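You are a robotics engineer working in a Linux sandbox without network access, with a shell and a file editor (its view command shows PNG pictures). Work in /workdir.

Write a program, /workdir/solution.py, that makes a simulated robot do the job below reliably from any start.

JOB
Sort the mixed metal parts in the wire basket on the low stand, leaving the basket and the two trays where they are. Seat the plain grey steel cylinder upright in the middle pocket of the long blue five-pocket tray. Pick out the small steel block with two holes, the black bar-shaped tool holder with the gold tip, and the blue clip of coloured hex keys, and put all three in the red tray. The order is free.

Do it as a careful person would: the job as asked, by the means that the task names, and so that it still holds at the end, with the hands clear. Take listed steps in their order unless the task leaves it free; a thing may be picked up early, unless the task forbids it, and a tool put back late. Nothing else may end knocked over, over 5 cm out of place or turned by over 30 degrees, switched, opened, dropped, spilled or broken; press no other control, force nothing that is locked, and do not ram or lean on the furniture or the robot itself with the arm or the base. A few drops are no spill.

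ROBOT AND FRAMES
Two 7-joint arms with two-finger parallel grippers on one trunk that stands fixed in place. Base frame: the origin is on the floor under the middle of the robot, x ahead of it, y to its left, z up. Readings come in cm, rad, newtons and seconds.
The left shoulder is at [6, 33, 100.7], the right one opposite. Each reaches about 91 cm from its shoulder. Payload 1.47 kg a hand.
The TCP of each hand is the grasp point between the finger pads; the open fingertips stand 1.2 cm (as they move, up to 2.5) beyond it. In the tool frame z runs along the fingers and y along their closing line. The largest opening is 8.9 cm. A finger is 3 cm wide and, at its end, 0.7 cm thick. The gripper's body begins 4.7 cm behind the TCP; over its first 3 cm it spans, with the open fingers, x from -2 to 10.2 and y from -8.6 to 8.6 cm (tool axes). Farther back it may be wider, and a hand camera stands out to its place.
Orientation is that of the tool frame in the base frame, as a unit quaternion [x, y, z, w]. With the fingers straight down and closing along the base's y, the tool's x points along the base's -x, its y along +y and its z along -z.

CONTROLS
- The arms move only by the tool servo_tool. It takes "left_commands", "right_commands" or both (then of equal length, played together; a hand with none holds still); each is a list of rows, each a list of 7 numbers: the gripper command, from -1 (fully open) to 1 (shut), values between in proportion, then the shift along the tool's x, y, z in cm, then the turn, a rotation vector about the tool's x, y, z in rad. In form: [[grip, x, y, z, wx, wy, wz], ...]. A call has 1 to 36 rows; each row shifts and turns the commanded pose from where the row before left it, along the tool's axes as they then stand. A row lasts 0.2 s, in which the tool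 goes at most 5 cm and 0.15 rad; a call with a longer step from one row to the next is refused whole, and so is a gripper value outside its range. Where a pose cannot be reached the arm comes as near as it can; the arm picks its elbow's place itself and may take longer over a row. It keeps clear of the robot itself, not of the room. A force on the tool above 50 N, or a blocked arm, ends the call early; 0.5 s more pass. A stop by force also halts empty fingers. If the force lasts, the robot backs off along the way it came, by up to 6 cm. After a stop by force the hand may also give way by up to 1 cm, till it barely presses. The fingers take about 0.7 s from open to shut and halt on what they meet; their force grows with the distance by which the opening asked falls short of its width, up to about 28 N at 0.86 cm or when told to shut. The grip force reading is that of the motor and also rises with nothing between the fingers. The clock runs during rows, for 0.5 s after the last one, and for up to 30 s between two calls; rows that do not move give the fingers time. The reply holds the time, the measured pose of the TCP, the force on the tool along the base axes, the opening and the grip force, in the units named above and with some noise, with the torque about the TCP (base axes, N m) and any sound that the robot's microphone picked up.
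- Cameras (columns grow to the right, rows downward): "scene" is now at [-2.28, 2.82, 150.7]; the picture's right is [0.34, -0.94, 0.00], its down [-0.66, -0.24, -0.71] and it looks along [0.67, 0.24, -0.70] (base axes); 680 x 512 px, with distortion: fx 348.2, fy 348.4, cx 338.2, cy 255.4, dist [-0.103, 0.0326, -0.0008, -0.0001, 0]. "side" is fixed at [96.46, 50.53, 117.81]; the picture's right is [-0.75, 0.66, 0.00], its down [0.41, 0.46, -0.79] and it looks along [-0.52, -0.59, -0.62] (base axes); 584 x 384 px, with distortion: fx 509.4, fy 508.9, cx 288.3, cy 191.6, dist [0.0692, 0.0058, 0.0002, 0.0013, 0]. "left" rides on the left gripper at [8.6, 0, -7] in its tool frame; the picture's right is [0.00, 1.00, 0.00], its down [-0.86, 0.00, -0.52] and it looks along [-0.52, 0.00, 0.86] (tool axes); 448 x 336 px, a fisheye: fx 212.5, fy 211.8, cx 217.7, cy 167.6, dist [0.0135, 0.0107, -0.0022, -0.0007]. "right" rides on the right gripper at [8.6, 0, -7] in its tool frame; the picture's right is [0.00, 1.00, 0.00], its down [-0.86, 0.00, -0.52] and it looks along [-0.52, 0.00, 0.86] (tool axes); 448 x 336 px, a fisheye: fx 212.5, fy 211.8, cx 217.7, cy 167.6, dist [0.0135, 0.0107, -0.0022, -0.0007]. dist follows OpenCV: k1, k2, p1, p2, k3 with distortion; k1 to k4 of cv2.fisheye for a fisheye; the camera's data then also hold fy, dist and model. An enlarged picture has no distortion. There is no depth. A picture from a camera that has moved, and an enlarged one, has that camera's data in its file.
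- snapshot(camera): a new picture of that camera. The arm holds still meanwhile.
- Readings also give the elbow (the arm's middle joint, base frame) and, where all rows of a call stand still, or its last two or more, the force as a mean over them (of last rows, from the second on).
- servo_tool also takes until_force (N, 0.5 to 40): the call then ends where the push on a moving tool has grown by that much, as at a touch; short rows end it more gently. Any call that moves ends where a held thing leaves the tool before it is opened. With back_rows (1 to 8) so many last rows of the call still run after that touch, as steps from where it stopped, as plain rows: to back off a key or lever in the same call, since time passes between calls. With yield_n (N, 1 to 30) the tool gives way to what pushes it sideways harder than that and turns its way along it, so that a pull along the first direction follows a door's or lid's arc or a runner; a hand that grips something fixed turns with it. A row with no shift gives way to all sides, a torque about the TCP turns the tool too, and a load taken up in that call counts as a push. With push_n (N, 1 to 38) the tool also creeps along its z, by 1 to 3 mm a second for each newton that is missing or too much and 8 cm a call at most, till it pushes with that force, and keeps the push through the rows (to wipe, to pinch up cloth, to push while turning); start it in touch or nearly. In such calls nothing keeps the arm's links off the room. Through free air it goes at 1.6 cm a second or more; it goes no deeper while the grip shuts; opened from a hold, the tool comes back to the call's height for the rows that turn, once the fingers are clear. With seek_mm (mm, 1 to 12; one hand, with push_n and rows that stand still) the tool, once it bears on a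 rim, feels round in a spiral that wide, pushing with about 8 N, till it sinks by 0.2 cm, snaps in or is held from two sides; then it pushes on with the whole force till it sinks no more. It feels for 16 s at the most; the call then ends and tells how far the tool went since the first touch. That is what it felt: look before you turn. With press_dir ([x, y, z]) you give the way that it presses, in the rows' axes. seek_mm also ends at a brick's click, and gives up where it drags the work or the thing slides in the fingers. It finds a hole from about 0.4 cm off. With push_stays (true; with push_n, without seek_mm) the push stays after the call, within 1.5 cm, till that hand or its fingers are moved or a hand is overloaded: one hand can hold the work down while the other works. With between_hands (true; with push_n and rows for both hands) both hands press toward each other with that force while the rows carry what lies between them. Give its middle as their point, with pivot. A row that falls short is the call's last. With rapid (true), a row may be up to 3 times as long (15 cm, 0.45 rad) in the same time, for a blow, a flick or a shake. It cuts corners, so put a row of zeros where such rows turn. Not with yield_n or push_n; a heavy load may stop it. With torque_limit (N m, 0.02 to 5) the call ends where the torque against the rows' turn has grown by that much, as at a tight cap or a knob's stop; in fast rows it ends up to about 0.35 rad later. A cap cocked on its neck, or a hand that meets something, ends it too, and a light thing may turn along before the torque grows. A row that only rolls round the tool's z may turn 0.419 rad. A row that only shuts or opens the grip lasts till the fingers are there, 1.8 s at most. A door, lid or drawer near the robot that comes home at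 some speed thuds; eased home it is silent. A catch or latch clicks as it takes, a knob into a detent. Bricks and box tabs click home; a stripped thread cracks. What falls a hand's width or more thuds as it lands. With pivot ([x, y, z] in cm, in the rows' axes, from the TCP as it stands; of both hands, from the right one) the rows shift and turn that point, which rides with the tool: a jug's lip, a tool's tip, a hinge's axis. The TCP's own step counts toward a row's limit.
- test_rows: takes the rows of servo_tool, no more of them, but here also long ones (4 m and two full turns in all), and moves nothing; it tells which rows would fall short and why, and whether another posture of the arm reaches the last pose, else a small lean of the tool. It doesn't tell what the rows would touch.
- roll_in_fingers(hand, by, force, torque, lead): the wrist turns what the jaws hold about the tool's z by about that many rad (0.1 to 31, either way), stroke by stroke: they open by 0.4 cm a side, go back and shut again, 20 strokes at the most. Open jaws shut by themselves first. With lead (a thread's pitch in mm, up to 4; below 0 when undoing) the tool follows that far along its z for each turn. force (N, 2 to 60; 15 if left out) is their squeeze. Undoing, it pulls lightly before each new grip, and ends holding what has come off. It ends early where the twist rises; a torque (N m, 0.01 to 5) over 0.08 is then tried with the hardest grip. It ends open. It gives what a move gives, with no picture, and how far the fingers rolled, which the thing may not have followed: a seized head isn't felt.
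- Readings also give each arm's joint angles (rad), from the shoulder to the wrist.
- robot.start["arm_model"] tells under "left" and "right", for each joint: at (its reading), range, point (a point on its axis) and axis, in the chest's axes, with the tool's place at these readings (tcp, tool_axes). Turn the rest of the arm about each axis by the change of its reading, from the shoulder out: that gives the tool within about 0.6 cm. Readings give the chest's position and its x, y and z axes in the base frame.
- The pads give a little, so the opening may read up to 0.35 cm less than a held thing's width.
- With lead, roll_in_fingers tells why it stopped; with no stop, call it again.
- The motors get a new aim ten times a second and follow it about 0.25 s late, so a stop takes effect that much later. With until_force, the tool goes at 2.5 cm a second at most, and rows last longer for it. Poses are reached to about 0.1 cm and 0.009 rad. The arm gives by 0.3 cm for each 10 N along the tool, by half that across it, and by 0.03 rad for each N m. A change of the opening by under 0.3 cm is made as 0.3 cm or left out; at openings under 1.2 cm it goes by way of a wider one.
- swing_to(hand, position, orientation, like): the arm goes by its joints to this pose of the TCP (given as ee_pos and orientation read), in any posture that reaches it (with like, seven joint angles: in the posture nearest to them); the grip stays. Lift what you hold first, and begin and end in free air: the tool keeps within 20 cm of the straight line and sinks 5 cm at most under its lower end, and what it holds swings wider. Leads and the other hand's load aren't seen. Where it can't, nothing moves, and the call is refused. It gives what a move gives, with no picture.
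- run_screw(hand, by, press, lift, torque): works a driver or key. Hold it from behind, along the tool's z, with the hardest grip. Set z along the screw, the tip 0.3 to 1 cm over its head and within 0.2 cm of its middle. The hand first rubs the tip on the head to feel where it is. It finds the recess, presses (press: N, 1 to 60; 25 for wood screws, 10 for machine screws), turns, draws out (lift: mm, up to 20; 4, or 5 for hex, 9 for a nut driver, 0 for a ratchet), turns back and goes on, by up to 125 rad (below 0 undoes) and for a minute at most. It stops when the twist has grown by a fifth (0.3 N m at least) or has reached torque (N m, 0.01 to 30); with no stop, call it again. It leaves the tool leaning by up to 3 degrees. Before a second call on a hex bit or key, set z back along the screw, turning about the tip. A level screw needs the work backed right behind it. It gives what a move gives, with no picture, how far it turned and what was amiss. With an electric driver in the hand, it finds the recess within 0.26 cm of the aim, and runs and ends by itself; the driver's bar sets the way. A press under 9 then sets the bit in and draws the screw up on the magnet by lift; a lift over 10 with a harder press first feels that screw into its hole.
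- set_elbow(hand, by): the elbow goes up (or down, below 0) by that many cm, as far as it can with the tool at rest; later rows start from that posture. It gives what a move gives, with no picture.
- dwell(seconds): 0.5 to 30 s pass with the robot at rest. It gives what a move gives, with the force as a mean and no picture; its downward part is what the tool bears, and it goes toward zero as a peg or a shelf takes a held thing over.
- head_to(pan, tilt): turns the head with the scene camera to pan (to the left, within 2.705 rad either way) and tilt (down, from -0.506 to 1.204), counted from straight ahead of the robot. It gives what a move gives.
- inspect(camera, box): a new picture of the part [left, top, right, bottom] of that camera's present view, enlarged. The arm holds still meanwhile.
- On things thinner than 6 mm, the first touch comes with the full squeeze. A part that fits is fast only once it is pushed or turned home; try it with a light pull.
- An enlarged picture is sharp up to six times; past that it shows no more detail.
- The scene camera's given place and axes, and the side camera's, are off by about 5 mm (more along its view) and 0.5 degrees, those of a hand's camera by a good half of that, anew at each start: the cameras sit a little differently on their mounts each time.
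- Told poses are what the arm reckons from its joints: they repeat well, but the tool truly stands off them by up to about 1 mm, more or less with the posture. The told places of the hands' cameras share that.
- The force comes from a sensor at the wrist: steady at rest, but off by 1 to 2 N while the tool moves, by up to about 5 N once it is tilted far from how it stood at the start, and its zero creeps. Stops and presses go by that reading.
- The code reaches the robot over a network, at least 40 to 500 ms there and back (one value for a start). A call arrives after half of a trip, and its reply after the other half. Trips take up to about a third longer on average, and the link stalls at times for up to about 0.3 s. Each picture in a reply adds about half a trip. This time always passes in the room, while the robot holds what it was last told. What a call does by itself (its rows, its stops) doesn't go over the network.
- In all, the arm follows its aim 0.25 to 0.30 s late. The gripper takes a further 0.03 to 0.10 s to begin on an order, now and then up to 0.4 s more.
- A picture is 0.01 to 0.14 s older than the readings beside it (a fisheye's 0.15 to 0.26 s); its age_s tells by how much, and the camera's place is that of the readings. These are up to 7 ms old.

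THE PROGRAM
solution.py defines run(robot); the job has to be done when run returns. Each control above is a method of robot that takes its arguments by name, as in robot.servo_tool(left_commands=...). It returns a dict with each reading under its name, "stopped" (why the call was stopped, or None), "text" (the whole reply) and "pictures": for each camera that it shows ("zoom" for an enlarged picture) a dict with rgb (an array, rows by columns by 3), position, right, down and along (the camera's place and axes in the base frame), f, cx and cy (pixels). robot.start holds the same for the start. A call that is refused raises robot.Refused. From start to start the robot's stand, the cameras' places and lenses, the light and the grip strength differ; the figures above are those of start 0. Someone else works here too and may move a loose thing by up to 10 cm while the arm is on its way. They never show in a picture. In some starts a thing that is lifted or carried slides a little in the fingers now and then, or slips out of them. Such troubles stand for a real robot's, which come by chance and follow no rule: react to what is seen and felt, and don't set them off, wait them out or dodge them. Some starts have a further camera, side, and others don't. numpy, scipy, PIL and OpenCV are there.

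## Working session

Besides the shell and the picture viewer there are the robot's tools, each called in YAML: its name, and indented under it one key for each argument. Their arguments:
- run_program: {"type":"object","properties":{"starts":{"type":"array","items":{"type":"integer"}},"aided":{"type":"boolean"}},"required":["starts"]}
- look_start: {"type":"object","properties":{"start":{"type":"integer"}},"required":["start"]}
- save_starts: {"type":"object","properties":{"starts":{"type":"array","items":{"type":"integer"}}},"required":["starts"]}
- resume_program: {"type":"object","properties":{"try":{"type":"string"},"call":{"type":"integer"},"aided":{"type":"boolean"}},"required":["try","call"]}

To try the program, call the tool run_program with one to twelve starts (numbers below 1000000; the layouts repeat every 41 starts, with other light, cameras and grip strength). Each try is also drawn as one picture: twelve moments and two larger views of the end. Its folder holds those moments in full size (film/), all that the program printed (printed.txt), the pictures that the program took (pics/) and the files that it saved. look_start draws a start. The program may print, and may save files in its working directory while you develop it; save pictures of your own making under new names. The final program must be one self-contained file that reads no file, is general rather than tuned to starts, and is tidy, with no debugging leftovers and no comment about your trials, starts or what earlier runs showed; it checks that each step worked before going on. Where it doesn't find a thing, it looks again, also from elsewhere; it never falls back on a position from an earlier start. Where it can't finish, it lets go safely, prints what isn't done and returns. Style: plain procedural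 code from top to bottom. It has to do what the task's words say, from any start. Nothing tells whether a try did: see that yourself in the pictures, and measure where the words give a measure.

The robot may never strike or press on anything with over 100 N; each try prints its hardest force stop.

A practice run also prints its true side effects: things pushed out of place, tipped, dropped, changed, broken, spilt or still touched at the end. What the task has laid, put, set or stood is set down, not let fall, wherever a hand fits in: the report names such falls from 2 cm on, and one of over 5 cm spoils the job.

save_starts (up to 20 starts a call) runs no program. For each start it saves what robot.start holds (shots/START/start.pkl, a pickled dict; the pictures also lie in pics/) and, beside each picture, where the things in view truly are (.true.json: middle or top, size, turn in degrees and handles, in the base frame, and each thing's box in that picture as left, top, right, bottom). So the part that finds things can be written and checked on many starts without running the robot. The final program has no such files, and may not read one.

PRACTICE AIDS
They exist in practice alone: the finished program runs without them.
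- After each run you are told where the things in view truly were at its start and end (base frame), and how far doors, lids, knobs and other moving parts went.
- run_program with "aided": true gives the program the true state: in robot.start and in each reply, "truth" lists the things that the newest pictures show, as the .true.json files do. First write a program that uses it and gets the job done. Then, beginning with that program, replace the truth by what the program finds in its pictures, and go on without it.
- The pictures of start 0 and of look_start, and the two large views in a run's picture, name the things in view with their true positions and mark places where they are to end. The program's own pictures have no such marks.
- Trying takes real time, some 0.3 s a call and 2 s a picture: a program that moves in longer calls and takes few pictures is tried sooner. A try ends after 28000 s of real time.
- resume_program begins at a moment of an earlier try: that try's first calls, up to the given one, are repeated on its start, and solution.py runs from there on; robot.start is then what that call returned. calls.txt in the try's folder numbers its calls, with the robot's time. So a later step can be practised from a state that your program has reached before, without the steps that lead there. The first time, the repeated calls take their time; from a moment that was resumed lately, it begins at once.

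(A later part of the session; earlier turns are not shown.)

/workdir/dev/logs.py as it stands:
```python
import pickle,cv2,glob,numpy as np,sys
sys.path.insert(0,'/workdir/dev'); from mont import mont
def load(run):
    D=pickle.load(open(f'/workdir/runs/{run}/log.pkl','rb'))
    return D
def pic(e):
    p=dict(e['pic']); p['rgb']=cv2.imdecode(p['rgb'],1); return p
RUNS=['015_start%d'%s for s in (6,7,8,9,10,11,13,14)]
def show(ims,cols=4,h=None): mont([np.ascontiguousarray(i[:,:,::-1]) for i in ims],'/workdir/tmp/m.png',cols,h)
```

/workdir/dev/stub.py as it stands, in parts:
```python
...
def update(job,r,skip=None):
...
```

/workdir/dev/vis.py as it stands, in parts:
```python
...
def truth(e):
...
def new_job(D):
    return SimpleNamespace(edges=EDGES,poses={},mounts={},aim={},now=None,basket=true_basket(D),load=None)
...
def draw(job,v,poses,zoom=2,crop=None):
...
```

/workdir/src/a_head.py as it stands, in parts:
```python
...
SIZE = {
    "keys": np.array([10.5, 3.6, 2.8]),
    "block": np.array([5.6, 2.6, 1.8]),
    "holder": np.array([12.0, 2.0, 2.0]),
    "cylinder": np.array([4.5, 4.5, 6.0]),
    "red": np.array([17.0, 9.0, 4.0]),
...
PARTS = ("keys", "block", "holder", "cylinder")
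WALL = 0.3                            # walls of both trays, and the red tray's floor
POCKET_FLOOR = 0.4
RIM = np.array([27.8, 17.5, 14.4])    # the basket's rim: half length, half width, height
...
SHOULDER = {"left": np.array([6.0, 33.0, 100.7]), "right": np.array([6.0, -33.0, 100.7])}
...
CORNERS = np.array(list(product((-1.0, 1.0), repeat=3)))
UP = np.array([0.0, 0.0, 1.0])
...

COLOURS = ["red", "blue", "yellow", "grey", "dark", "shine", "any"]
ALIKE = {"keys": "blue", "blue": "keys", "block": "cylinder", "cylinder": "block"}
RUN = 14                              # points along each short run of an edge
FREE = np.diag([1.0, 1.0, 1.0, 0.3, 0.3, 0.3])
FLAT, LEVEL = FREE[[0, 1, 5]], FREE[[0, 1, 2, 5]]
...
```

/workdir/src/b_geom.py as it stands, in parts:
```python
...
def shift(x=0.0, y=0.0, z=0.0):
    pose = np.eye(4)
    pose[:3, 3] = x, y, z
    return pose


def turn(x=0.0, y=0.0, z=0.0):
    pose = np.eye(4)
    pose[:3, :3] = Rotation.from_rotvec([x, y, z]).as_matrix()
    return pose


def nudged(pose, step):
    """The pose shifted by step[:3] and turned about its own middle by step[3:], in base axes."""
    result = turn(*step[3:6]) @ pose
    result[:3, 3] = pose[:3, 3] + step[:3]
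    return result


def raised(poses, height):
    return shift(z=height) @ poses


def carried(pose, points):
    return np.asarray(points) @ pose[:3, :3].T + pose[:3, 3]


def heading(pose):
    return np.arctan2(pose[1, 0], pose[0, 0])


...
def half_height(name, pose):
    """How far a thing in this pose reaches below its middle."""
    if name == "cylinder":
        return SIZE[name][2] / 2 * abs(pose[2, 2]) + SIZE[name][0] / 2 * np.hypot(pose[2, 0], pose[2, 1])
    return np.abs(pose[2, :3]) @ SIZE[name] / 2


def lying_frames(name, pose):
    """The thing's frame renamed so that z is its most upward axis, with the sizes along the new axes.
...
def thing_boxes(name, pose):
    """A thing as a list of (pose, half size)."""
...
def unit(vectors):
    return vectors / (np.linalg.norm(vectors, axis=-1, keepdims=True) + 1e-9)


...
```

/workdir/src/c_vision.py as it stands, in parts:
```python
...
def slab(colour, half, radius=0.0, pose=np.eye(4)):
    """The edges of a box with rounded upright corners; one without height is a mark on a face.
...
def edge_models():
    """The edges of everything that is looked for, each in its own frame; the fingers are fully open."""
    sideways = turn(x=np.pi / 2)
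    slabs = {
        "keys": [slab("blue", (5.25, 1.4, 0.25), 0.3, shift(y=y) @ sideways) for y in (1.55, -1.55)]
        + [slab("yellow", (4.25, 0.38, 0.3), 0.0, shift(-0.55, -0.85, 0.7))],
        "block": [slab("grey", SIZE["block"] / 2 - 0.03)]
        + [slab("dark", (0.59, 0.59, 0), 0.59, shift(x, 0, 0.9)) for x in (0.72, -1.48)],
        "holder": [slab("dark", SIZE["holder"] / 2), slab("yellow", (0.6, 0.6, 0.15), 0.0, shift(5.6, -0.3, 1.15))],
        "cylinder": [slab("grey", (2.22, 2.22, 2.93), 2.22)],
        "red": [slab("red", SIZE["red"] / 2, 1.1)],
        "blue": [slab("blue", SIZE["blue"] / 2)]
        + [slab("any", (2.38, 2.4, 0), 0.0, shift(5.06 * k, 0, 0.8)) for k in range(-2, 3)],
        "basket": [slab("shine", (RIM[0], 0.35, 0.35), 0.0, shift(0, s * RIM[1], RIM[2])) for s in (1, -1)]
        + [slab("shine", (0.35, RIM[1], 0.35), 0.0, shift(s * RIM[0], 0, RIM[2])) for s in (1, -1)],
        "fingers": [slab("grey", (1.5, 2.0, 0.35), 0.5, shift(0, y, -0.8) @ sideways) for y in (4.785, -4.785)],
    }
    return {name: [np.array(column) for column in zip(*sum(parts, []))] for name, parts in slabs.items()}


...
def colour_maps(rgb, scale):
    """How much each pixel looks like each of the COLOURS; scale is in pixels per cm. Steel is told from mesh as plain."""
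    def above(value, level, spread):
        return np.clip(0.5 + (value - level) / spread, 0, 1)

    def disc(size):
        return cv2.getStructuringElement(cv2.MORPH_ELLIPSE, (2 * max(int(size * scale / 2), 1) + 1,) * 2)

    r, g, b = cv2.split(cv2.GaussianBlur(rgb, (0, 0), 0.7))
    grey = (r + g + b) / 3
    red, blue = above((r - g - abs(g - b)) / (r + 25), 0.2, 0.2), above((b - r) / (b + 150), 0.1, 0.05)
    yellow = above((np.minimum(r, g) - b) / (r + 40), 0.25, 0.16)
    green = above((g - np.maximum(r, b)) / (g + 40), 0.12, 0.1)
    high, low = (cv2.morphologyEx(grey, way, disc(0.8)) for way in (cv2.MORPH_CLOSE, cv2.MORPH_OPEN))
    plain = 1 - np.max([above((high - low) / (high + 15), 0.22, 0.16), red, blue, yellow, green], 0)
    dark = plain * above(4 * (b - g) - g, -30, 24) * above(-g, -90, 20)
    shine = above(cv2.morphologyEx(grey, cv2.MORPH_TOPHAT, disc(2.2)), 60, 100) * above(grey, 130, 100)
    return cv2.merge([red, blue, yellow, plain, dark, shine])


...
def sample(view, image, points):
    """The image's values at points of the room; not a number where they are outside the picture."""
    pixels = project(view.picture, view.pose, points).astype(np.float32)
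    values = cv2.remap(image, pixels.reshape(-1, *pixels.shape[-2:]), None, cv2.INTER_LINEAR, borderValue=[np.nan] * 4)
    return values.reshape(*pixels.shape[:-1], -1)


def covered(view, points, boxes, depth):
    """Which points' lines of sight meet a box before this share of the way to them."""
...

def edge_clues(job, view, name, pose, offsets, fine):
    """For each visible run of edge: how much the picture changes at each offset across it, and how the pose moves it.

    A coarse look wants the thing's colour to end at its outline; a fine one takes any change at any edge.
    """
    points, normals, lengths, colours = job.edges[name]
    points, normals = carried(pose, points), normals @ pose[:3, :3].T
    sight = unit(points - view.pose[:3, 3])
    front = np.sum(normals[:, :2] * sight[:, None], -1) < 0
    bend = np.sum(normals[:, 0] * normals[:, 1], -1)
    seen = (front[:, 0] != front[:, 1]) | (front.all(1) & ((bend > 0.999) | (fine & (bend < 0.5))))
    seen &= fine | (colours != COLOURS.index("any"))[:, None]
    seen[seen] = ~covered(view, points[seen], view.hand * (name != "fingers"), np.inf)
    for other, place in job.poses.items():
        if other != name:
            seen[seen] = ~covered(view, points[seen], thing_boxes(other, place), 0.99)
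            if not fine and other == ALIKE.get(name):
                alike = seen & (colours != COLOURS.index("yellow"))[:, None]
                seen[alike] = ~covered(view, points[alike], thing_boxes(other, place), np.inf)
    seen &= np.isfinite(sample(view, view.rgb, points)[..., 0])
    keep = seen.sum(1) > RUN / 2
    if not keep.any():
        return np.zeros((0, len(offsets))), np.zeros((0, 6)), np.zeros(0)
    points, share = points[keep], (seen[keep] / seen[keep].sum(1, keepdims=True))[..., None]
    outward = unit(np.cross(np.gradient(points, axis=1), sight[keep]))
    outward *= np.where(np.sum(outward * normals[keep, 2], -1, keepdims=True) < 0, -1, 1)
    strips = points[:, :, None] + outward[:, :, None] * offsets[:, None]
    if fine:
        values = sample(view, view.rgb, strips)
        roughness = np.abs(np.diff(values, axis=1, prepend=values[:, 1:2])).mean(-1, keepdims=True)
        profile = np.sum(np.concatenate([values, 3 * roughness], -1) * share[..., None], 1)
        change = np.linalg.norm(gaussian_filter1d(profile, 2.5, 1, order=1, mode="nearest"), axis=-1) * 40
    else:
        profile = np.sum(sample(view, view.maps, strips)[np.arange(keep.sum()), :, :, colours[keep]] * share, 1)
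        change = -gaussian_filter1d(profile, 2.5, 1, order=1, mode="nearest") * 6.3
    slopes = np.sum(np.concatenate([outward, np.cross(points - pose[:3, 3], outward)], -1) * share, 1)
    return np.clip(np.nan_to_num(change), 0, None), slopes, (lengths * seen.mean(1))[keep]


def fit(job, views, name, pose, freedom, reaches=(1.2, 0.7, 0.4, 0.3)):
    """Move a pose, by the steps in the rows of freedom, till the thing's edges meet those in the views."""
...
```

run_program:
  starts: [3,6,9,13]
  aided: true

```text
start 3: the program ran to its end; ended at 49 s after 32 calls; force stops 0; side effects: none; picture: runs/016_start3/film.png
truly, at the start (base frame, cm): steel blank middle [64.1, 17.2, 56.8], turned 135.0 degrees; blue tray third pocket top [71.5, -0.8, 54.2], turned -135.0 degrees; spare chuck jaw middle [59.9, -1.2, 54.7], turned 135.0 degrees; reject tray middle [78.5, -7.8, 55.8], turned -135.0 degrees; turning tool holder middle [58.6, 10.2, 55.0], turned 135.0 degrees; hex key set middle [69.8, 8.7, 55.2], turned 135.0 degrees; bright parts basket middle [70.5, -0.5, 64.1], turned 135.0 degrees; stand mat middle [68.3, 6.4, 52.7], its own corners [[106.3, 1.7, 53.1], [66.1, 41.2, 48.4], [33.3, 7.9, 47.6], [72.6, -31.3, 53.1]], 96% lying open; pocket tray middle [71.5, -0.8, 54.6], turned -135.0 degrees
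truly, at the end (base frame, cm): steel blank middle [64.1, 17.2, 56.8], turned 135.0 degrees; blue tray third pocket top [71.5, -0.8, 54.2], turned -135.0 degrees; spare chuck jaw middle [59.9, -1.2, 54.7], turned 135.0 degrees; reject tray middle [78.5, -7.8, 55.8], turned -135.0 degrees; turning tool holder middle [58.6, 10.2, 55.0], turned 135.0 degrees; hex key set middle [69.8, 8.7, 55.2], turned 135.0 degrees; bright parts basket middle [70.5, -0.5, 64.1], turned 135.0 degrees; pocket tray middle [71.5, -0.8, 54.6], turned -135.0 degrees; stand mat middle [68.3, 6.4, 52.7], its own corners [[106.3, 1.7, 53.1], [66.1, 41.2, 48.4], [33.3, 7.9, 47.6], [72.6, -31.3, 53.1]], 96% lying open

start 6: the program ran to its end; ended at 44 s after 32 calls; force stops 0; side effects: none; picture: runs/016_start6/film.png
truly, at the start (base frame, cm): steel blank middle [67.7, 20.7, 56.8], turned 135.0 degrees; blue tray third pocket top [75.0, 2.7, 54.2], turned -135.0 degrees; spare chuck jaw middle [63.4, 2.3, 54.7], turned 135.0 degrees; reject tray middle [82.0, -4.2, 55.8], turned -135.0 degrees; turning tool holder middle [62.1, 13.7, 55.0], turned 135.0 degrees; hex key set middle [73.3, 12.3, 55.2], turned 135.0 degrees; bright parts basket middle [74.0, 3.1, 64.1], turned 135.0 degrees; pocket tray middle [75.0, 2.7, 54.6], turned -135.0 degrees; stand mat middle [71.8, 9.9, 52.7], its own corners [[109.8, 5.3, 53.1], [69.7, 44.7, 48.4], [36.8, 11.5, 47.6], [76.1, -27.8, 53.1]], 96% lying open
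truly, at the end (base frame, cm): steel blank middle [67.7, 20.7, 56.8], turned 135.0 degrees; blue tray third pocket top [75.0, 2.7, 54.2], turned -135.0 degrees; spare chuck jaw middle [63.4, 2.3, 54.7], turned 135.0 degrees; reject tray middle [82.0, -4.2, 55.8], turned -135.0 degrees; turning tool holder middle [62.1, 13.7, 55.0], turned 135.0 degrees; hex key set middle [73.3, 12.3, 55.2], turned 135.0 degrees; bright parts basket middle [74.0, 3.1, 64.1], turned 135.0 degrees; pocket tray middle [75.0, 2.7, 54.6], turned -135.0 degrees; stand mat middle [71.8, 9.9, 52.7], its own corners [[109.8, 5.3, 53.1], [69.7, 44.7, 48.4], [36.8, 11.5, 47.6], [76.1, -27.8, 53.1]], 96% lying open

start 9: the program ran to its end; ended at 50 s after 32 calls; force stops 0; side effects: none; picture: runs/016_start9/film.png
truly, at the start (base frame, cm): steel blank middle [67.7, 13.7, 56.8], turned 135.0 degrees; blue tray third pocket top [75.0, -4.3, 54.2], turned -135.0 degrees; spare chuck jaw middle [63.4, -4.7, 54.7], turned 135.0 degrees; reject tray middle [82.0, -11.3, 55.8], turned -135.0 degrees; turning tool holder middle [62.1, 6.7, 55.0], turned 135.0 degrees; hex key set middle [73.3, 5.2, 55.2], turned 135.0 degrees; bright parts basket middle [74.0, -4.0, 64.1], turned 135.0 degrees; pocket tray middle [75.0, -4.3, 54.6], turned -135.0 degrees; stand mat middle [71.8, 2.9, 52.7], its own corners [[109.8, -1.8, 53.1], [69.7, 37.7, 48.4], [36.8, 4.4, 47.6], [76.1, -34.9, 53.1]], 96% lying open
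truly, at the end (base frame, cm): steel blank middle [67.7, 13.7, 56.8], turned 135.0 degrees; blue tray third pocket top [75.0, -4.3, 54.2], turned -135.0 degrees; spare chuck jaw middle [63.4, -4.7, 54.7], turned 135.0 degrees; reject tray middle [82.0, -11.3, 55.8], turned -135.0 degrees; turning tool holder middle [62.1, 6.7, 55.0], turned 135.0 degrees; hex key set middle [73.3, 5.2, 55.2], turned 135.0 degrees; bright parts basket middle [74.0, -4.0, 64.1], turned 135.0 degrees; pocket tray middle [75.0, -4.3, 54.6], turned -135.0 degrees; stand mat middle [71.8, 2.9, 52.7], its own corners [[109.8, -1.8, 53.1], [69.7, 37.7, 48.4], [36.8, 4.4, 47.6], [76.1, -34.9, 53.1]], 96% lying open

start 13: the program ran to its end; ended at 47 s after 32 calls; force stops 0; side effects: none; picture: runs/016_start13/film.png
truly, at the start (base frame, cm): steel blank middle [67.7, 13.7, 56.8], turned 135.0 degrees; blue tray third pocket top [75.0, -4.3, 54.2], turned -135.0 degrees; spare chuck jaw middle [63.4, -4.7, 54.7], turned 135.0 degrees; reject tray middle [82.0, -11.3, 55.8], turned -135.0 degrees; turning tool holder middle [62.1, 6.7, 55.0], turned 135.0 degrees; hex key set middle [73.3, 5.2, 55.2], turned 135.0 degrees; bright parts basket middle [74.0, -4.0, 64.1], turned 135.0 degrees; pocket tray middle [75.0, -4.3, 54.6], turned -135.0 degrees; stand mat middle [71.8, 2.9, 52.7], its own corners [[109.8, -1.8, 53.1], [69.7, 37.7, 48.4], [36.8, 4.4, 47.6], [76.1, -34.9, 53.1]], 96% lying open
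truly, at the end (base frame, cm): steel blank middle [67.7, 13.7, 56.8], turned 135.0 degrees; blue tray third pocket top [75.0, -4.3, 54.2], turned -135.0 degrees; spare chuck jaw middle [63.4, -4.7, 54.7], turned 135.0 degrees; reject tray middle [82.0, -11.3, 55.8], turned -135.0 degrees; turning tool holder middle [62.1, 6.7, 55.0], turned 135.0 degrees; hex key set middle [73.3, 5.2, 55.2], turned 135.0 degrees; bright parts basket middle [74.0, -4.0, 64.1], turned 135.0 degrees; pocket tray middle [75.0, -4.3, 54.6], turned -135.0 degrees; stand mat middle [71.8, 2.9, 52.7], its own corners [[109.8, -1.8, 53.1], [69.7, 37.7, 48.4], [36.8, 4.4, 47.6], [76.1, -34.9, 53.1]], 96% lying open
```

```bash
cd /workdir; cat > tmp/a.py <<'E'
exec(open('/workdir/dev/vis.py').read())
ims=[]
for run in ('016_start6','016_start13'):
    D=load(run); ims+=[pic(e)['rgb'] for e in D['log'] if e['tag']=='fingers']
D=load('016_start3'); ims+=[pic(e)['rgb'] for e in D['log'] if e['tag']=='survey']
ims+=[cv2.resize(pic(e)['rgb'],(448,338),interpolation=cv2.INTER_AREA) for e in D['log'] if e['tag']=='head']
print([(e['tag'],e['pic']['f']) for e in D['log']])
show([cv2.resize(i,None,fx=.7,fy=.7,interpolation=cv2.INTER_AREA) for i in ims],6)
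E
python3 tmp/a.py
```

```text
[('head', 297.7), ('head', 451.9), ('fingers', 220.2), ('fingers', 220.2), ('fingers', 220.2), ('fingers', 220.2), ('fingers', 220.2), ('fingers', 220.2), ('wide', 212.5), ('survey', 449.0), ('wide', 212.5), ('survey', 449.0), ('wide', 212.5), ('survey', 449.0)]
```

View /workdir/tmp/m.png

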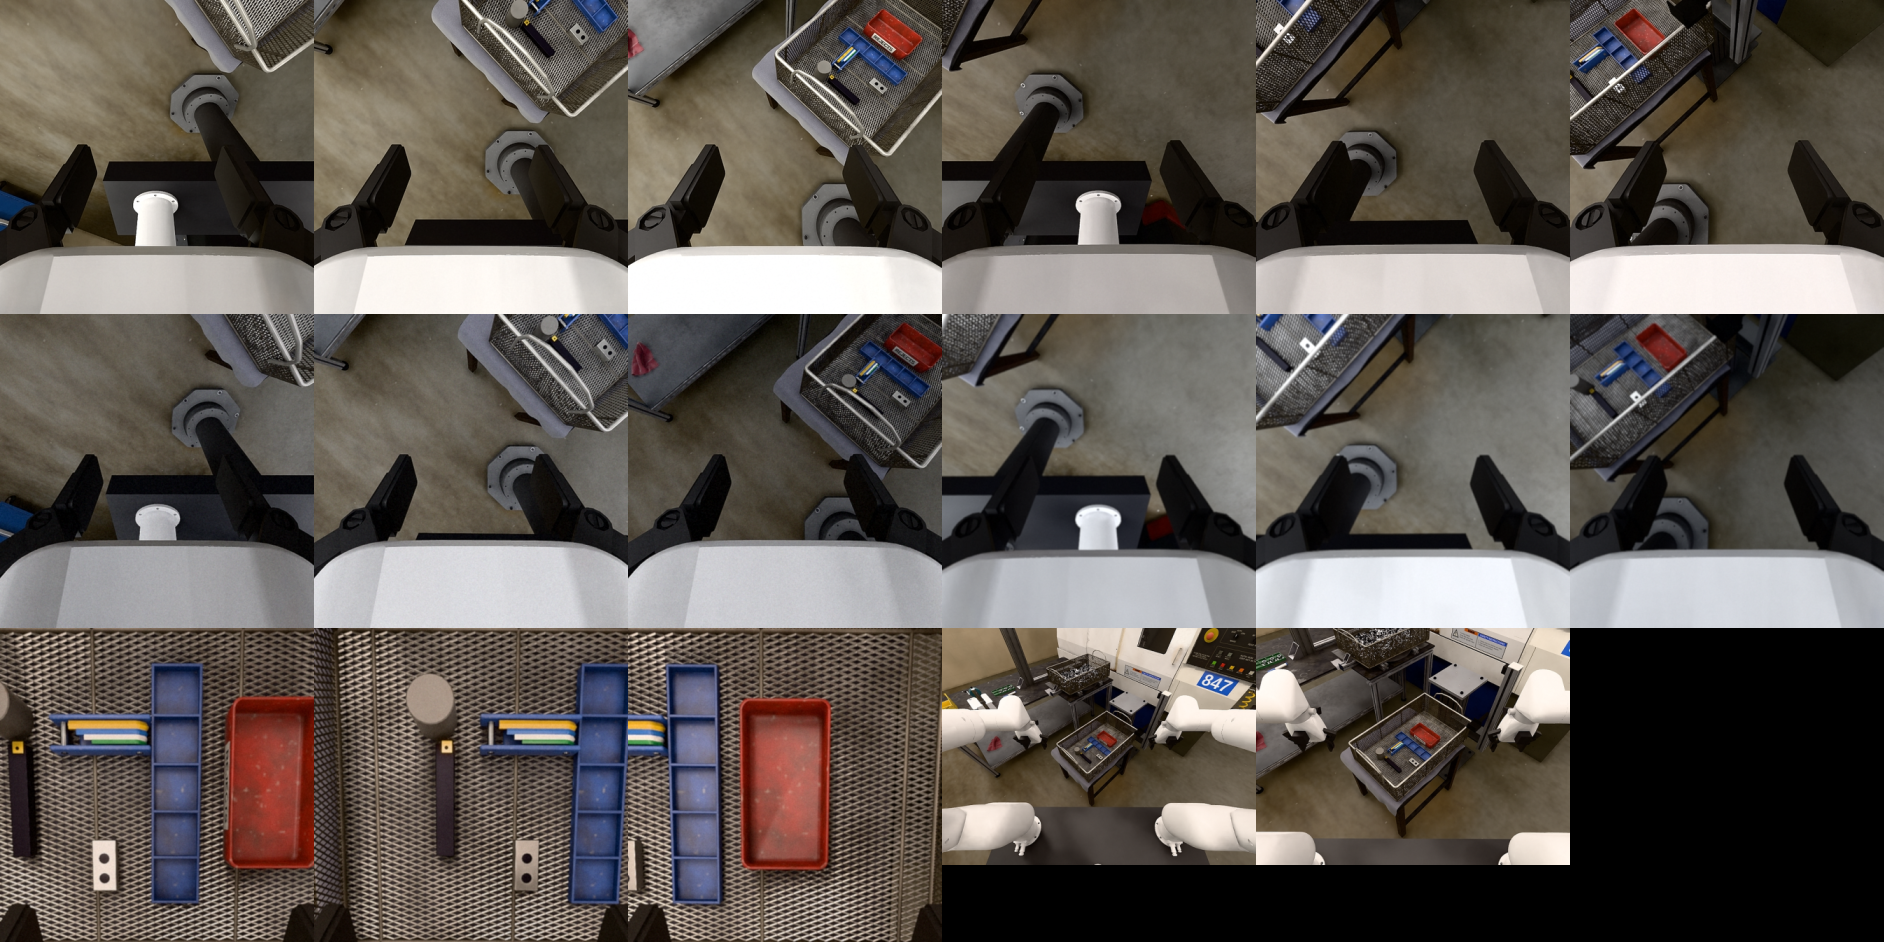

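```bash
cd /workdir; python3 - <<'E'
s=open('/workdir/src/c_vision.py').read()
s=s.replace('''        "fingers": [slab("grey", (1.5, 2.0, 0.35), 0.5, shift(0, y, -0.8) @ sideways) for y in (4.785, -4.785)],
''','''        "fingers": [slab("black", (1.45, 1.86, 0), 0.3, shift(0, s * 4.47, -0.83) @ turn(x=s * np.pi / 2)) for s in (1, -1)]
        + [slab("black", (1.5, 0.23, 0.6), 0.0, shift(0, s * 4.98, 0.45)) for s in (1, -1)],
''')
s=s.replace("return cv2.merge([red, blue, yellow, plain, dark, shine])","return cv2.merge([red, blue, yellow, plain, dark, shine, above(-grey, -25, 50)])")
a=s.index('def edge_clues(')
s=s[:a]+'''def edge_clues(job, view, name, pose, offsets, fine):
    """For each visible run of edge: how much the picture changes at offsets across it, how a step of the pose
    moves it, and its length; also the length of all runs in the picture, hidden or not.

    A coarse look wants the thing's colour to end at its outline; a fine one takes any change at any edge.
    """
    points, normals, lengths, colours = job.edges[name]
    points, normals = carried(pose, points), normals @ pose[:3, :3].T
    sight = unit(points - view.pose[:3, 3])
    front = np.sum(normals[:, :2] * sight[:, None], -1) < 0
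    bend = np.sum(normals[:, 0] * normals[:, 1], -1)
    seen = (front[:, 0] != front[:, 1]) | (front.all(1) & ((bend > 0.999) | (fine & (bend < 0.5))))
    seen &= (fine | (colours != COLOURS.index("any"))[:, None]) & np.isfinite(sample(view, view.rgb, points)[..., 0])
    total = lengths @ seen.mean(1)
    seen[seen] = ~covered(view, points[seen], view.hand, np.inf)
    for other in job.poses.keys() - {name}:
        blends = not fine and other in ALIKE.get(name, ())
        depth = np.where(blends & (colours == colours[0]), np.inf, 0.99).repeat(seen.sum(1))
        seen[seen] = ~covered(view, points[seen], thing_boxes(other, job.poses[other]), depth)
    keep = seen.sum(1) > RUN / 2
    if not keep.any():
        return np.zeros((0, len(offsets))), np.zeros((0, 6)), np.zeros(0), [total]
    points, share = points[keep], (seen[keep] / seen[keep].sum(1, keepdims=True))[..., None]
    outward = unit(np.cross(np.gradient(points, axis=1), sight[keep]))
    outward *= np.where(np.sum(outward * normals[keep, 2], -1, keepdims=True) < 0, -1, 1)
    strips = points[:, :, None] + outward[:, :, None] * offsets[:, None]
    if fine:
        values = sample(view, view.rgb, strips)
        roughness = np.abs(np.diff(values, axis=1, prepend=values[:, 1:2])).mean(-1, keepdims=True)
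        profile = np.sum(np.concatenate([values, 3 * roughness], -1) * share[..., None], 1)
        change = np.linalg.norm(gaussian_filter1d(profile, 2.5, 1, order=1, mode="nearest"), axis=-1) * 25
    else:
        profile = np.sum(sample(view, view.maps, strips)[np.arange(keep.sum()), :, :, colours[keep]] * share, 1)
        change = -gaussian_filter1d(profile, 2.5, 1, order=1, mode="nearest") * 6.3
    slopes = np.sum(np.concatenate([outward, np.cross(points - pose[:3, 3], outward)], -1) * share, 1)
    return np.clip(np.nan_to_num(change), 0, 1), slopes, (lengths * seen.mean(1))[keep], [total]


def all_clues(job, views, *details):
    return map(np.concatenate, zip(*(edge_clues(job, view, *details) for view in views)))


def fit(job, views, name, pose, freedom, reaches=COARSE + FINE):
    """Move a pose, by the steps in the rows of freedom, till the thing's edges meet those in the views."""
    for reach in reaches:
        offsets = np.linspace(-reach, reach, 41)
        change, slopes, lengths, _ = all_clues(job, views, name, pose, offsets, reach in FINE)
        peaks = change * (change == maximum_filter1d(change, 5, 1))
        peaks[:, [0, -1]] = 0
        slopes, step = slopes @ freedom.T, np.zeros(len(freedom))
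        for spread in np.geomspace(reach, reach / 5, 6):
            weights = peaks * np.exp(-0.5 * ((offsets - (slopes @ step)[:, None]) / spread) ** 2)
            weighted = slopes.T * lengths * weights.max(1) ** 2
            step = np.linalg.solve(weighted @ slopes + 0.1 * np.eye(len(step)), weighted @ offsets[weights.argmax(1)])
        pose = nudged(pose, step @ freedom)
    return pose


def match(job, views, name, pose):
    """How well the thing's outline in this pose shows in the views, from 0 to 1; hidden edges count against it a little."""
    change, _, lengths, totals = all_clues(job, views, name, pose, np.linspace(-1.0, 1.0, 41), False)
    return change[:, 20] @ lengths / (0.7 * lengths.sum() + 0.3 * totals.sum() + 2)


def search(job, views, name, frame, area, size):
    """The pose in the frame's level plane, within the area, in which a flat outline of this size is seen best."""
    cell = 0.8 if name == "basket" else 0.3
    grid = np.stack(np.meshgrid(*(np.arange(-half, half, cell) for half in area), [0.0]), -1)[:, :, 0]
    points, layers = carried(frame, grid), []
    for view in views:
        layer = sample(view, view.maps, points)
        own = layer[..., job.edges[name][3][0]]
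        for other in job.poses.keys() & ALIKE.get(name, ()):
            own *= ~covered(view, points, thing_boxes(other, job.poses[other]), np.inf)
        layers.append(np.maximum(own, layer[..., job.edges[name][3][-1] % len(layer.T)]) if name == "keys" else own)
    seen = np.float32(np.nansum(layers, 0) / np.maximum(np.isfinite(layers).sum(0), 1))
    count = int(np.hypot(size[0], size[1]) / 2 / cell) + 5
    patch = np.stack(np.meshgrid(*[np.arange(-count, count + 1) * cell] * 2), -1)
    radius = size[0] / 2 if size[0] == size[1] else 0.0
    best = -np.inf, None
    for yaw in [0.0] if radius else np.arange(0, np.pi, min(6 * cell / size[0], 0.15)):
        beyond = np.abs(patch @ turn(z=yaw)[:2, :2]) - size[:2] / 2 + radius
        distance = (np.linalg.norm(beyond, axis=-1) - radius if radius else beyond.max(-1)) / (1.4 * cell)
        weights = np.exp(-distance ** 2 / 2) * (1 if name == "basket" else -distance)
        scores = cv2.filter2D(seen, -1, weights / np.abs(weights).sum(), borderType=cv2.BORDER_CONSTANT)
        if scores.max() > best[0]:
            best = scores.max(), frame @ shift(*grid.reshape(-1, 3)[scores.argmax()]) @ turn(z=yaw)
    return best


def resting(job, name, pose):
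    """The pose nearest to this one in which the thing lies flat on the basket's floor or on a tray's."""
    level = job.basket[2, 3]
    for tray, floor in (("red", WALL), ("blue", POCKET_FLOOR)):
        if tray != name and tray in job.poses and is_over(job, tray, pose):
            level += floor
    top = lying_frames(name, pose)[0][0][:3, 2]
    flat = nudged(pose, np.r_[0, 0, 0, unit(np.cross(top, UP)) * np.arccos(min(top[2], 1))])
    return raised(flat, level + half_height(name, flat) - flat[2, 3])


def is_over(job, tray, poses):
    return np.all(np.abs((np.linalg.inv(job.poses[tray]) @ poses)[..., :2, 3]) < SIZE[tray][:2] / 2, axis=-1)


def farthest_move(name, pose, other):
    """How far apart two poses of a thing are at its corners, or for the cylinder at the ends of its axis."""
    corners = CORNERS * SIZE[name] / 2 * (UP if name == "cylinder" else 1)
    return np.linalg.norm(carried(pose, corners) - carried(other, corners), axis=1).max()


def locate(job, views, name, expected):
    """A thing's pose in the basket, however it lies, and how well it shows."""
    ways, flips, levels = [turn()], [turn()], [0.0]
    if name in PARTS:
        ways, levels = [turn(), turn(y=np.pi / 2) if name == "cylinder" else turn(x=np.pi / 2)], [0.2, 2.2]
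        flips = [turn(x=x) @ turn(z=z) for x, z in product((0, np.pi), repeat=2)] if name != "cylinder" else flips
    guesses = [] if expected is None else [expected]
    for way, level in product(ways, levels):
        size = np.abs(way[:3, :3].round()) @ SIZE[name]
        guesses.append(search(job, views, name, raised(job.basket, level + size[2] / 2), RIM[:2] - 1, size)[1] @ way)
    options = []
    for guess in guesses:
        pose = fit(job, views, name, guess, FLAT, COARSE[:1])
        pose = max((pose @ flip for flip in flips), key=lambda pose: match(job, views, name, pose))
        options.append(fit(job, views, name, pose, FREE, COARSE[:1] + COARSE))
    pose = fit(job, views, name, max(options, key=lambda pose: match(job, views, name, pose)), FREE, FINE)
    flat = fit(job, views, name, resting(job, name, pose), FLAT)
    scores = match(job, views, name, pose), match(job, views, name, flat)
    return (flat, scores[1]) if farthest_move(name, pose, flat) < 0.45 or scores[1] > scores[0] - 0.02 else (pose, scores[0])
'''
open('/workdir/src/c_vision.py','w').write(s)
s=open('/workdir/src/a_head.py').read()
s=s.replace('"shine", "any"]','"shine", "black", "any"]')
s=s.replace('ALIKE = {"keys": "blue", "blue": "keys", "block": "cylinder", "cylinder": "block"}','ALIKE = {"keys": ["blue"], "blue": ["keys"], "block": ["cylinder", "holder"], "cylinder": ["block", "holder"]}')
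s=s.replace('FREE = np.diag','COARSE, FINE = (1.2, 0.7), (0.4, 0.3)  # how far from an edge the picture is searched, step by step\nFREE = np.diag')
open('/workdir/src/a_head.py','w').write(s)
E
cat > tmp/a.py <<'E'
exec(open('/workdir/dev/vis.py').read())
M=pickle.load(open('tmp/mounts.pkl','rb')); ims=[]
for s in (3,6,9,13):
    run='016_start%d'%s; D=load(run); job=new_job(D)
    for hand in SHOULDER:
        V=[]
        for e in D['log']:
            if e['tag']=='fingers' and e['hand']==hand:
                v=view(job,e); v.pose=np.linalg.inv(job.aim[hand])@v.pose; v.hand=[]; V.append(v)
        out=[]
        for vs in (V,V[1:],V[:1],V[1:2],V[2:]):
            P=fit(job,vs,'fingers',np.eye(4),FREE[:3],(1.2,.7,.5,.5,.25)); out.append(P[:3,3])
        m=M.get(('015_start%d'%s,hand),M.get(('012_start%d'%s,hand))); C=V[0].pose
        print(s,hand,*out,'match %.2f'%match(job,V,'fingers',P),'true',(C@np.linalg.inv(m)@np.linalg.inv(C))[:3,3])
        ims.append(draw(job,V[1],{'fingers':P},2,10))
show(ims,2)
E
python3 tmp/a.py
```

```text
3 left [-0.2  -0.18 -0.02] [-0.19 -0.18 -0.01] [ 0.61  0.16 -0.64] [-0.23 -0.18  0.01] [-0.16 -0.17 -0.  ] match 0.24 true [-0.22 -0.1   0.03]
3 right [0.16 0.17 0.36] [0.16 0.17 0.36] [0.12 0.17 0.39] [0.16 0.16 0.36] [0.18 0.18 0.34] match 0.22 true [0.24 0.24 0.3 ]
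6 left [ 0.13 -0.04 -0.32] [ 0.15 -0.05 -0.32] [-0.06 -0.11 -0.15] [ 0.11 -0.08 -0.28] [ 0.15 -0.04 -0.33] match 0.23 true [ 0.23 -0.07 -0.31]
6 right [ 0.57  0.04 -0.34] [ 0.58  0.04 -0.35] [ 0.54  0.06 -0.26] [ 0.56  0.05 -0.34] [ 0.58  0.04 -0.34] match 0.23 true [ 0.54  0.08 -0.35]
9 left [-0.07  0.14  0.25] [-0.06  0.14  0.26] [ 0.5   0.55 -0.51] [0.67 0.46 0.07] [-0.05  0.14  0.27] match 0.24 true [0.02 0.2  0.18]
9 right [ 0.18  0.08 -0.42] [ 0.19  0.09 -0.42] [ 0.12  0.08 -0.34] [ 0.15  0.09 -0.43] [ 0.21  0.08 -0.42] match 0.22 true [ 0.13  0.07 -0.42]
13 left [0.   0.23 0.31] [0.02 0.23 0.3 ] [ 0.49  0.58 -0.33] [0.02 0.22 0.28] [0.01 0.23 0.32] match 0.26 true [0.15 0.38 0.17]
13 right [ 0.27 -0.04 -0.07] [ 0.28 -0.04 -0.06] [ 0.24 -0.01 -0.06] [ 0.21 -0.04 -0.05] [ 0.31 -0.03 -0.05] match 0.24 true [ 0.24 -0.03 -0.05]
```

View /workdir/tmp/m.png

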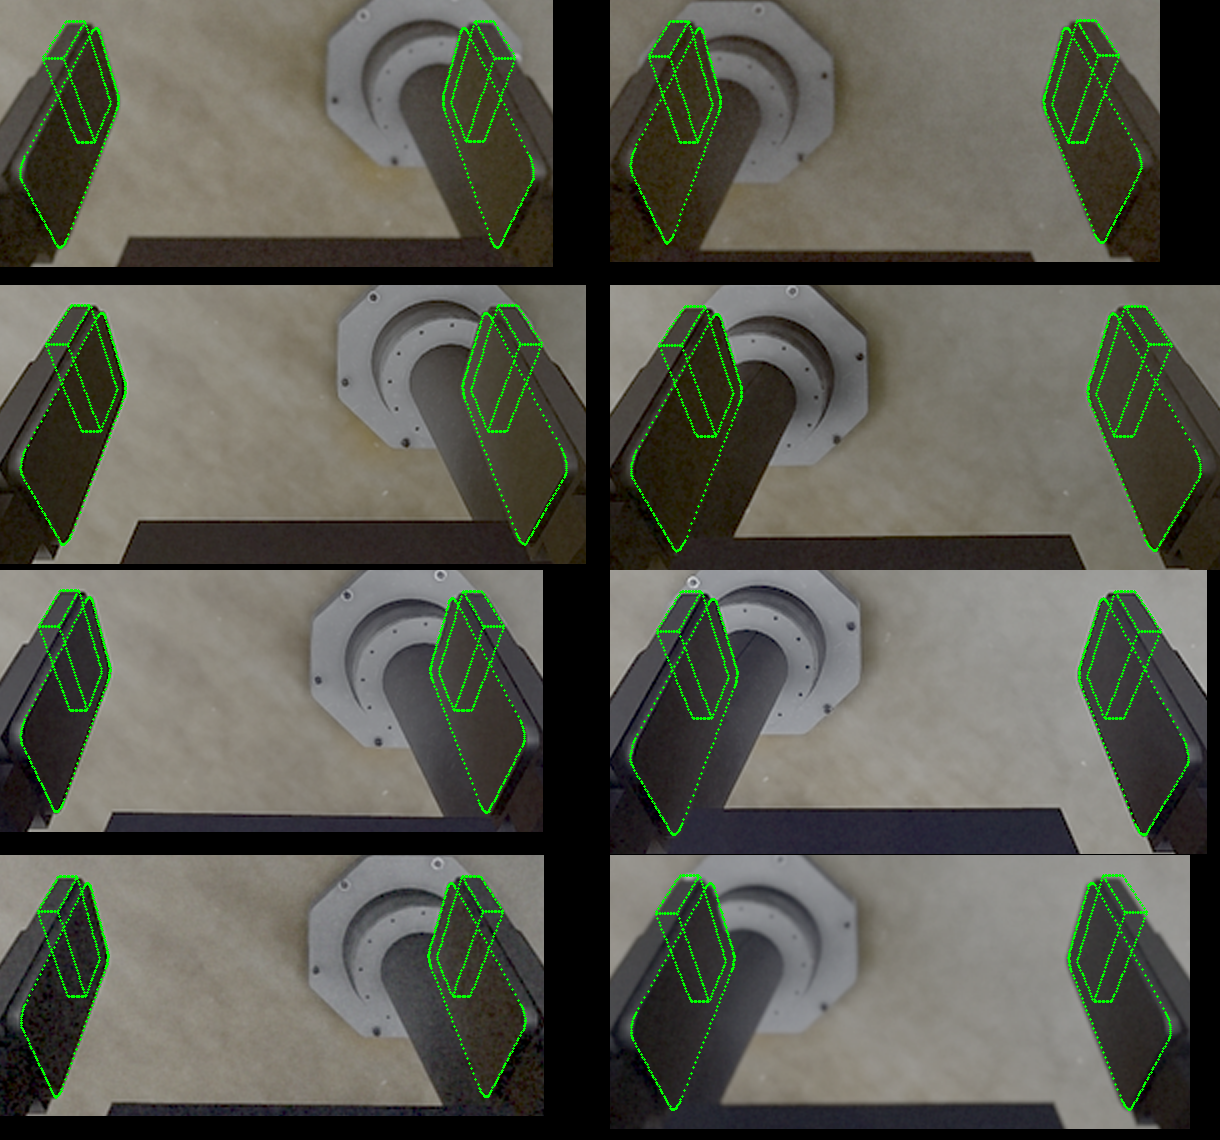

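```bash
cd /workdir; cat > dev/t_survey.py <<'E'
exec(open('/workdir/dev/vis.py').read())
M=pickle.load(open('tmp/mounts.pkl','rb'))
ORDER=("red","blue","cylinder","keys","holder","block")
def err(n,P,T):
    d=P[:3,3]-T[:3,3]; a=0 if n=='cylinder' else (np.degrees(heading(P)-heading(T))+90)%180-90
    tilt=np.degrees(np.arccos(min(np.abs(P[2,:3]).max(),1)))
    return d,a,tilt
if __name__=='__main__':
  runs=sys.argv[1].split(','); which=eval(sys.argv[2]) if len(sys.argv)>2 else None; ims=[]
  for run in runs:
    D=load(run); job=new_job(D); job.mounts={h:M[run,h] for h in SHOULDER}
    S=[e for e in D['log'] if e['tag']=='survey']; last=None
    for k in range(len(S)//4):
        if which and k not in which: continue
        E=S[4*k:4*k+4]; t0=time.time(); V=[view(job,e) for e in E]; T={};tl={}
        for e in E: a,b=truth(e); T.update(a); tl.update(b)
        job.poses={}; line=f'{run[4:]} {k:2d}'
        for n in ORDER:
            P,sc=locate(job,V,n,None); job.poses[n]=P; d,a,t=err(n,P,T[n]); bad=np.linalg.norm(d)>.25 or abs(a)>2 or abs(t-tl[n])>4
            line+=f' | {n[:3]} {sc:.2f} '+(f'**{d} a{a:.0f} t{t:.0f}/{tl[n]}' if bad else f'{np.linalg.norm(d):.2f}')
        print(line,f'{time.time()-t0:.1f}s',flush=True)
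        if which: ims+=[draw(job,v,job.poses,2) for v in V]
  if ims: show(ims[:8],4)
E
(python3 dev/t_survey.py 015_start6,015_start7 > tmp/o1 2>&1 &  python3 dev/t_survey.py 015_start13,015_start10 > tmp/o2 2>&1; wait); cat tmp/o1 tmp/o2
```

```text
start6  0 | red 0.64 0.07 | blu 0.85 0.01 | cyl 0.66 0.07 | key 0.52 0.16 | hol 0.50 **[-0.17  0.26 -0.42] a0 t7/0 | blo 0.68 0.05 2.6s
start6  1 | red 0.61 0.08 | blu 0.84 0.05 | cyl 0.64 0.08 | key 0.54 **[-0.23 -0.18  0.  ] a-0 t0/0 | hol 0.48 0.07 | blo 0.65 0.07 2.5s
start6  2 | red 0.59 0.08 | blu 0.82 0.06 | cyl 0.65 0.06 | key 0.55 0.17 | hol 0.50 **[-0.18  0.26 -0.38] a0 t7/0 | blo 0.65 0.06 2.4s
start6  3 | red 0.65 0.03 | blu 0.85 0.10 | cyl 0.65 0.10 | key 0.55 0.13 | hol 0.48 0.09 | blo 0.65 0.08 2.3s
start6  4 | red 0.66 0.05 | blu 0.86 0.07 | cyl 0.65 0.10 | key 0.55 0.13 | hol 0.50 0.08 | blo 0.67 0.04 2.4s
start6  5 | red 0.65 0.07 | blu 0.84 0.10 | cyl 0.65 0.09 | key 0.55 0.15 | hol 0.49 0.09 | blo 0.51 0.13 2.3s
start6  6 | red 0.68 0.05 | blu 0.87 0.08 | cyl 0.66 0.08 | key 0.55 0.12 | hol 0.50 0.08 | blo 0.48 **[-0.21  0.18  2.2 ] a0 t3/0 2.3s
start6  7 | red 0.64 0.03 | blu 0.82 0.08 | cyl 0.70 0.09 | key 0.54 0.10 | hol 0.36 **[-0.18  0.26  0.13] a-0 t16/0 | blo 0.48 **[-0.28  0.2   2.29] a-0 t3/0 2.4s
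start6  8 | red 0.59 0.09 | blu 0.85 0.09 | cyl 0.72 0.12 | key 0.54 0.16 | hol 0.33 0.07 | blo 0.47 **[-0.2   0.11  2.24] a-0 t4/0 2.4s
start6  9 | red 0.16 **[-0.05 -5.72  0.  ] a-90 t0/0 | blu 0.82 0.08 | cyl 0.70 0.11 | key 0.53 0.14 | hol 0.46 0.16 | blo 0.51 **[ 0.11 -0.11 -0.02] a1 t7/0 2.3s
start6 10 | red 0.17 **[ 0.02 -5.58  0.86] a-90 t3/0 | blu 0.75 0.03 | cyl 0.55 0.04 | key 0.52 0.06 | hol 0.48 0.07 | blo 0.45 0.17 2.3s
start7  0 | red 0.72 0.05 | blu 0.79 0.02 | cyl 0.65 0.05 | key 0.52 0.05 | hol 0.53 0.06 | blo 0.53 0.06 2.5s
start7  1 | red 0.72 0.06 | blu 0.86 0.01 | cyl 0.68 0.04 | key 0.56 0.13 | hol 0.53 0.07 | blo 0.68 **[ 0.08 -0.06  0.29] a0 t22/0 2.6s
start7  2 | red 0.71 0.06 | blu 0.86 0.03 | cyl 0.66 0.04 | key 0.55 0.16 | hol 0.52 0.08 | blo 0.63 **[ 0.09 -0.09  0.17] a1 t21/0 2.4s
start7  3 | red 0.71 0.09 | blu 0.87 0.01 | cyl 0.69 0.02 | key 0.44 0.11 | hol 0.51 0.07 | blo 0.56 0.07 2.5s
start7  4 | red 0.70 0.11 | blu 0.83 0.02 | cyl 0.67 0.00 | key 0.46 0.13 | hol 0.52 0.07 | blo 0.62 **[ 0.13 -0.11  0.35] a-0 t22/0 2.5s
start7  5 | red 0.71 0.10 | blu 0.84 0.01 | cyl 0.65 0.01 | key 0.48 **[-0.03 -0.18  0.04] a0 t6/0 | hol 0.54 0.07 | blo 0.53 0.19 2.5s
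start7  6 | red 0.70 0.12 | blu 0.84 0.01 | cyl 0.65 0.02 | key 0.47 0.14 | hol 0.53 0.09 | blo 0.45 **[-0.27  0.15  2.18] a-0 t3/0 2.4s
start7  7 | red 0.71 0.04 | blu 0.86 0.01 | cyl 0.74 0.01 | key 0.36 0.17 | hol 0.36 **[-0.06 -0.2  -0.15] a0 t0/0 | blo 0.47 0.12 2.4s
start7  8 | red 0.70 0.11 | blu 0.78 0.08 | cyl 0.60 0.00 | key 0.38 0.16 | hol 0.33 **[-0.08 -0.21 -0.15] a0 t0/0 | blo 0.46 0.12 2.4s
start13  0 | red 0.52 0.20 | blu 0.70 **[-0.18 -0.18  0.  ] a-0 t0/0 | cyl 0.54 0.05 | key 0.51 **[ 0.2   0.08 -0.43] a-0 t12/0 | hol 0.51 0.08 | blo 0.44 **[-0.02  0.06  1.4 ] a-0 t19/0 2.6s
start13  1 | red 0.46 **[-0.19 -0.22  0.  ] a-0 t0/0 | blu 0.82 0.15 | cyl 0.54 0.04 | key 0.57 0.13 | hol 0.52 0.08 | blo 0.47 0.03 2.6s
start13  2 | red 0.43 0.05 | blu 0.77 0.03 | cyl 0.54 0.01 | key 0.54 0.05 | hol 0.52 0.09 | blo 0.46 0.05 2.4s
start13  3 | red 0.48 **[ 0.09 -0.3   0.  ] a0 t0/0 | blu 0.80 0.06 | cyl 0.55 0.04 | key 0.54 0.13 | hol 0.52 0.05 | blo 0.42 0.08 2.3s
start13  4 | red 0.46 **[ 0.09 -0.31  0.  ] a0 t0/0 | blu 0.79 0.07 | cyl 0.55 0.04 | key 0.54 0.13 | hol 0.51 0.05 | blo 0.43 0.07 2.3s
start13  5 | red 0.47 **[ 0.06 -0.3   0.  ] a0 t0/0 | blu 0.79 0.08 | cyl 0.54 0.02 | key 0.54 0.12 | hol 0.52 0.06 | blo 0.45 0.03 2.3s
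start13  6 | red 0.41 **[ 0.53 -0.4  -0.83] a0 t6/0 | blu 0.80 0.06 | cyl 0.28 **[-0.06 -1.42  1.6 ] a0 t2/0 | key 0.47 0.14 | hol 0.50 0.07 | blo 0.30 **[ 1.15 -0.89 -0.65] a-12 t12/34 2.2s
start13  7 | red 0.41 **[ 0.52 -0.4  -0.8 ] a1 t6/0 | blu 0.80 0.06 | cyl 0.54 0.03 | key 0.48 0.14 | hol 0.51 0.05 | blo 0.33 **[ 1.36 -0.9  -0.64] a-12 t13/34 2.3s
start13  8 | red 0.42 **[ 0.51 -0.44 -0.8 ] a2 t6/0 | blu 0.79 0.06 | cyl 0.28 **[ 0.43  1.64 -1.78] a0 t1/0 | key 0.48 0.15 | hol 0.51 0.05 | blo 0.33 **[ 1.32 -0.9  -0.7 ] a-12 t12/34 2.2s
start13  9 | red 0.38 **[ 0.56 -0.37 -0.85] a1 t6/0 | blu 0.79 0.03 | cyl 0.34 **[ 0.52  1.25 -2.22] a0 t20/0 | key 0.49 0.20 | hol 0.43 0.05 | blo 0.29 **[ 1.1  -0.88 -0.67] a-12 t12/33 2.3s
start13 10 | red 0.33 **[ 0.38 -0.23  0.  ] a1 t0/0 | blu 0.81 0.04 | cyl 0.60 0.03 | key 0.51 0.21 | hol 0.45 0.06 | blo 0.28 **[ 1.09 -0.91 -0.74] a-12 t13/32 2.3s
start13 11 | red 0.39 **[ 0.45 -0.35 -0.87] a1 t6/0 | blu 0.79 0.06 | cyl 0.61 0.03 | key 0.49 0.20 | hol 0.42 0.06 | blo 0.28 **[ 1.1  -0.84 -0.67] a-12 t12/32 2.3s
start13 12 | red 0.37 **[ 0.55 -0.35 -0.85] a1 t6/0 | blu 0.80 0.05 | cyl 0.33 **[ 0.47  1.24 -2.13] a0 t20/0 | key 0.49 0.23 | hol 0.43 0.05 | blo 0.32 **[ 1.21 -0.85 -0.65] a-11 t12/32 2.3s
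start13 13 | red 0.43 **[ 0.3  -0.04 -0.29] a0 t4/0 | blu 0.75 0.06 | cyl 0.61 0.08 | key 0.49 0.20 | hol 0.45 0.05 | blo 0.23 **[ 1.48 -1.1  -1.  ] a-14 t0/32 2.3s
start10  0 | red 0.61 0.08 | blu 0.79 0.01 | cyl 0.62 0.06 | key 0.51 0.12 | hol 0.50 0.09 | blo 0.47 0.05 2.6s
start10  1 | red 0.60 0.04 | blu 0.79 0.02 | cyl 0.60 0.08 | key 0.48 **[-0.21 -0.18  0.  ] a0 t0/0 | hol 0.49 0.08 | blo 0.51 0.02 2.6s
start10  2 | red 0.73 0.22 | blu 0.79 0.03 | cyl 0.62 0.08 | key 0.63 0.14 | hol 0.50 0.09 | blo 0.43 0.02 2.5s
start10  3 | red 0.62 0.08 | blu 0.81 0.10 | cyl 0.62 0.02 | key 0.54 0.14 | hol 0.50 0.10 | blo 0.47 0.08 2.5s
start10  4 | red 0.61 0.07 | blu 0.80 0.10 | cyl 0.62 0.10 | key 0.54 0.13 | hol 0.49 0.10 | blo 0.57 **[ 0.09 -0.18  0.64] a1 t26/0 2.5s
start10  5 | red 0.62 0.05 | blu 0.82 0.07 | cyl 0.60 0.11 | key 0.56 0.13 | hol 0.49 0.09 | blo 0.52 0.13 2.4s
start10  6 | red 0.20 **[-0.07 -5.63  0.  ] a-90 t0/0 | blu 0.80 0.10 | cyl 0.60 0.11 | key 0.46 **[ 0.24  0.06 -0.4 ] a1 t0/0 | hol 0.49 0.10 | blo 0.47 **[-0.3   0.13  2.28] a1 t4/0 2.3s
start10  7 | red 0.22 **[-0.09 -5.63  0.  ] a90 t0/0 | blu 0.81 0.05 | cyl 0.66 0.13 | key 0.48 **[ 0.1  -0.1   0.07] a1 t4/0 | hol 0.42 0.19 | blo 0.50 **[ 0.16 -0.16 -0.09] a0 t7/0 2.3s
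start10  8 | red 0.23 **[-0.13 -5.64  0.97] a-90 t2/0 | blu 0.70 0.04 | cyl 0.57 0.07 | key 0.43 **[ 0.26  0.12 -0.4 ] a1 t0/0 | hol 0.43 0.17 | blo 0.46 **[-0.01  0.09  0.24] a1 t3/0 2.4s
```

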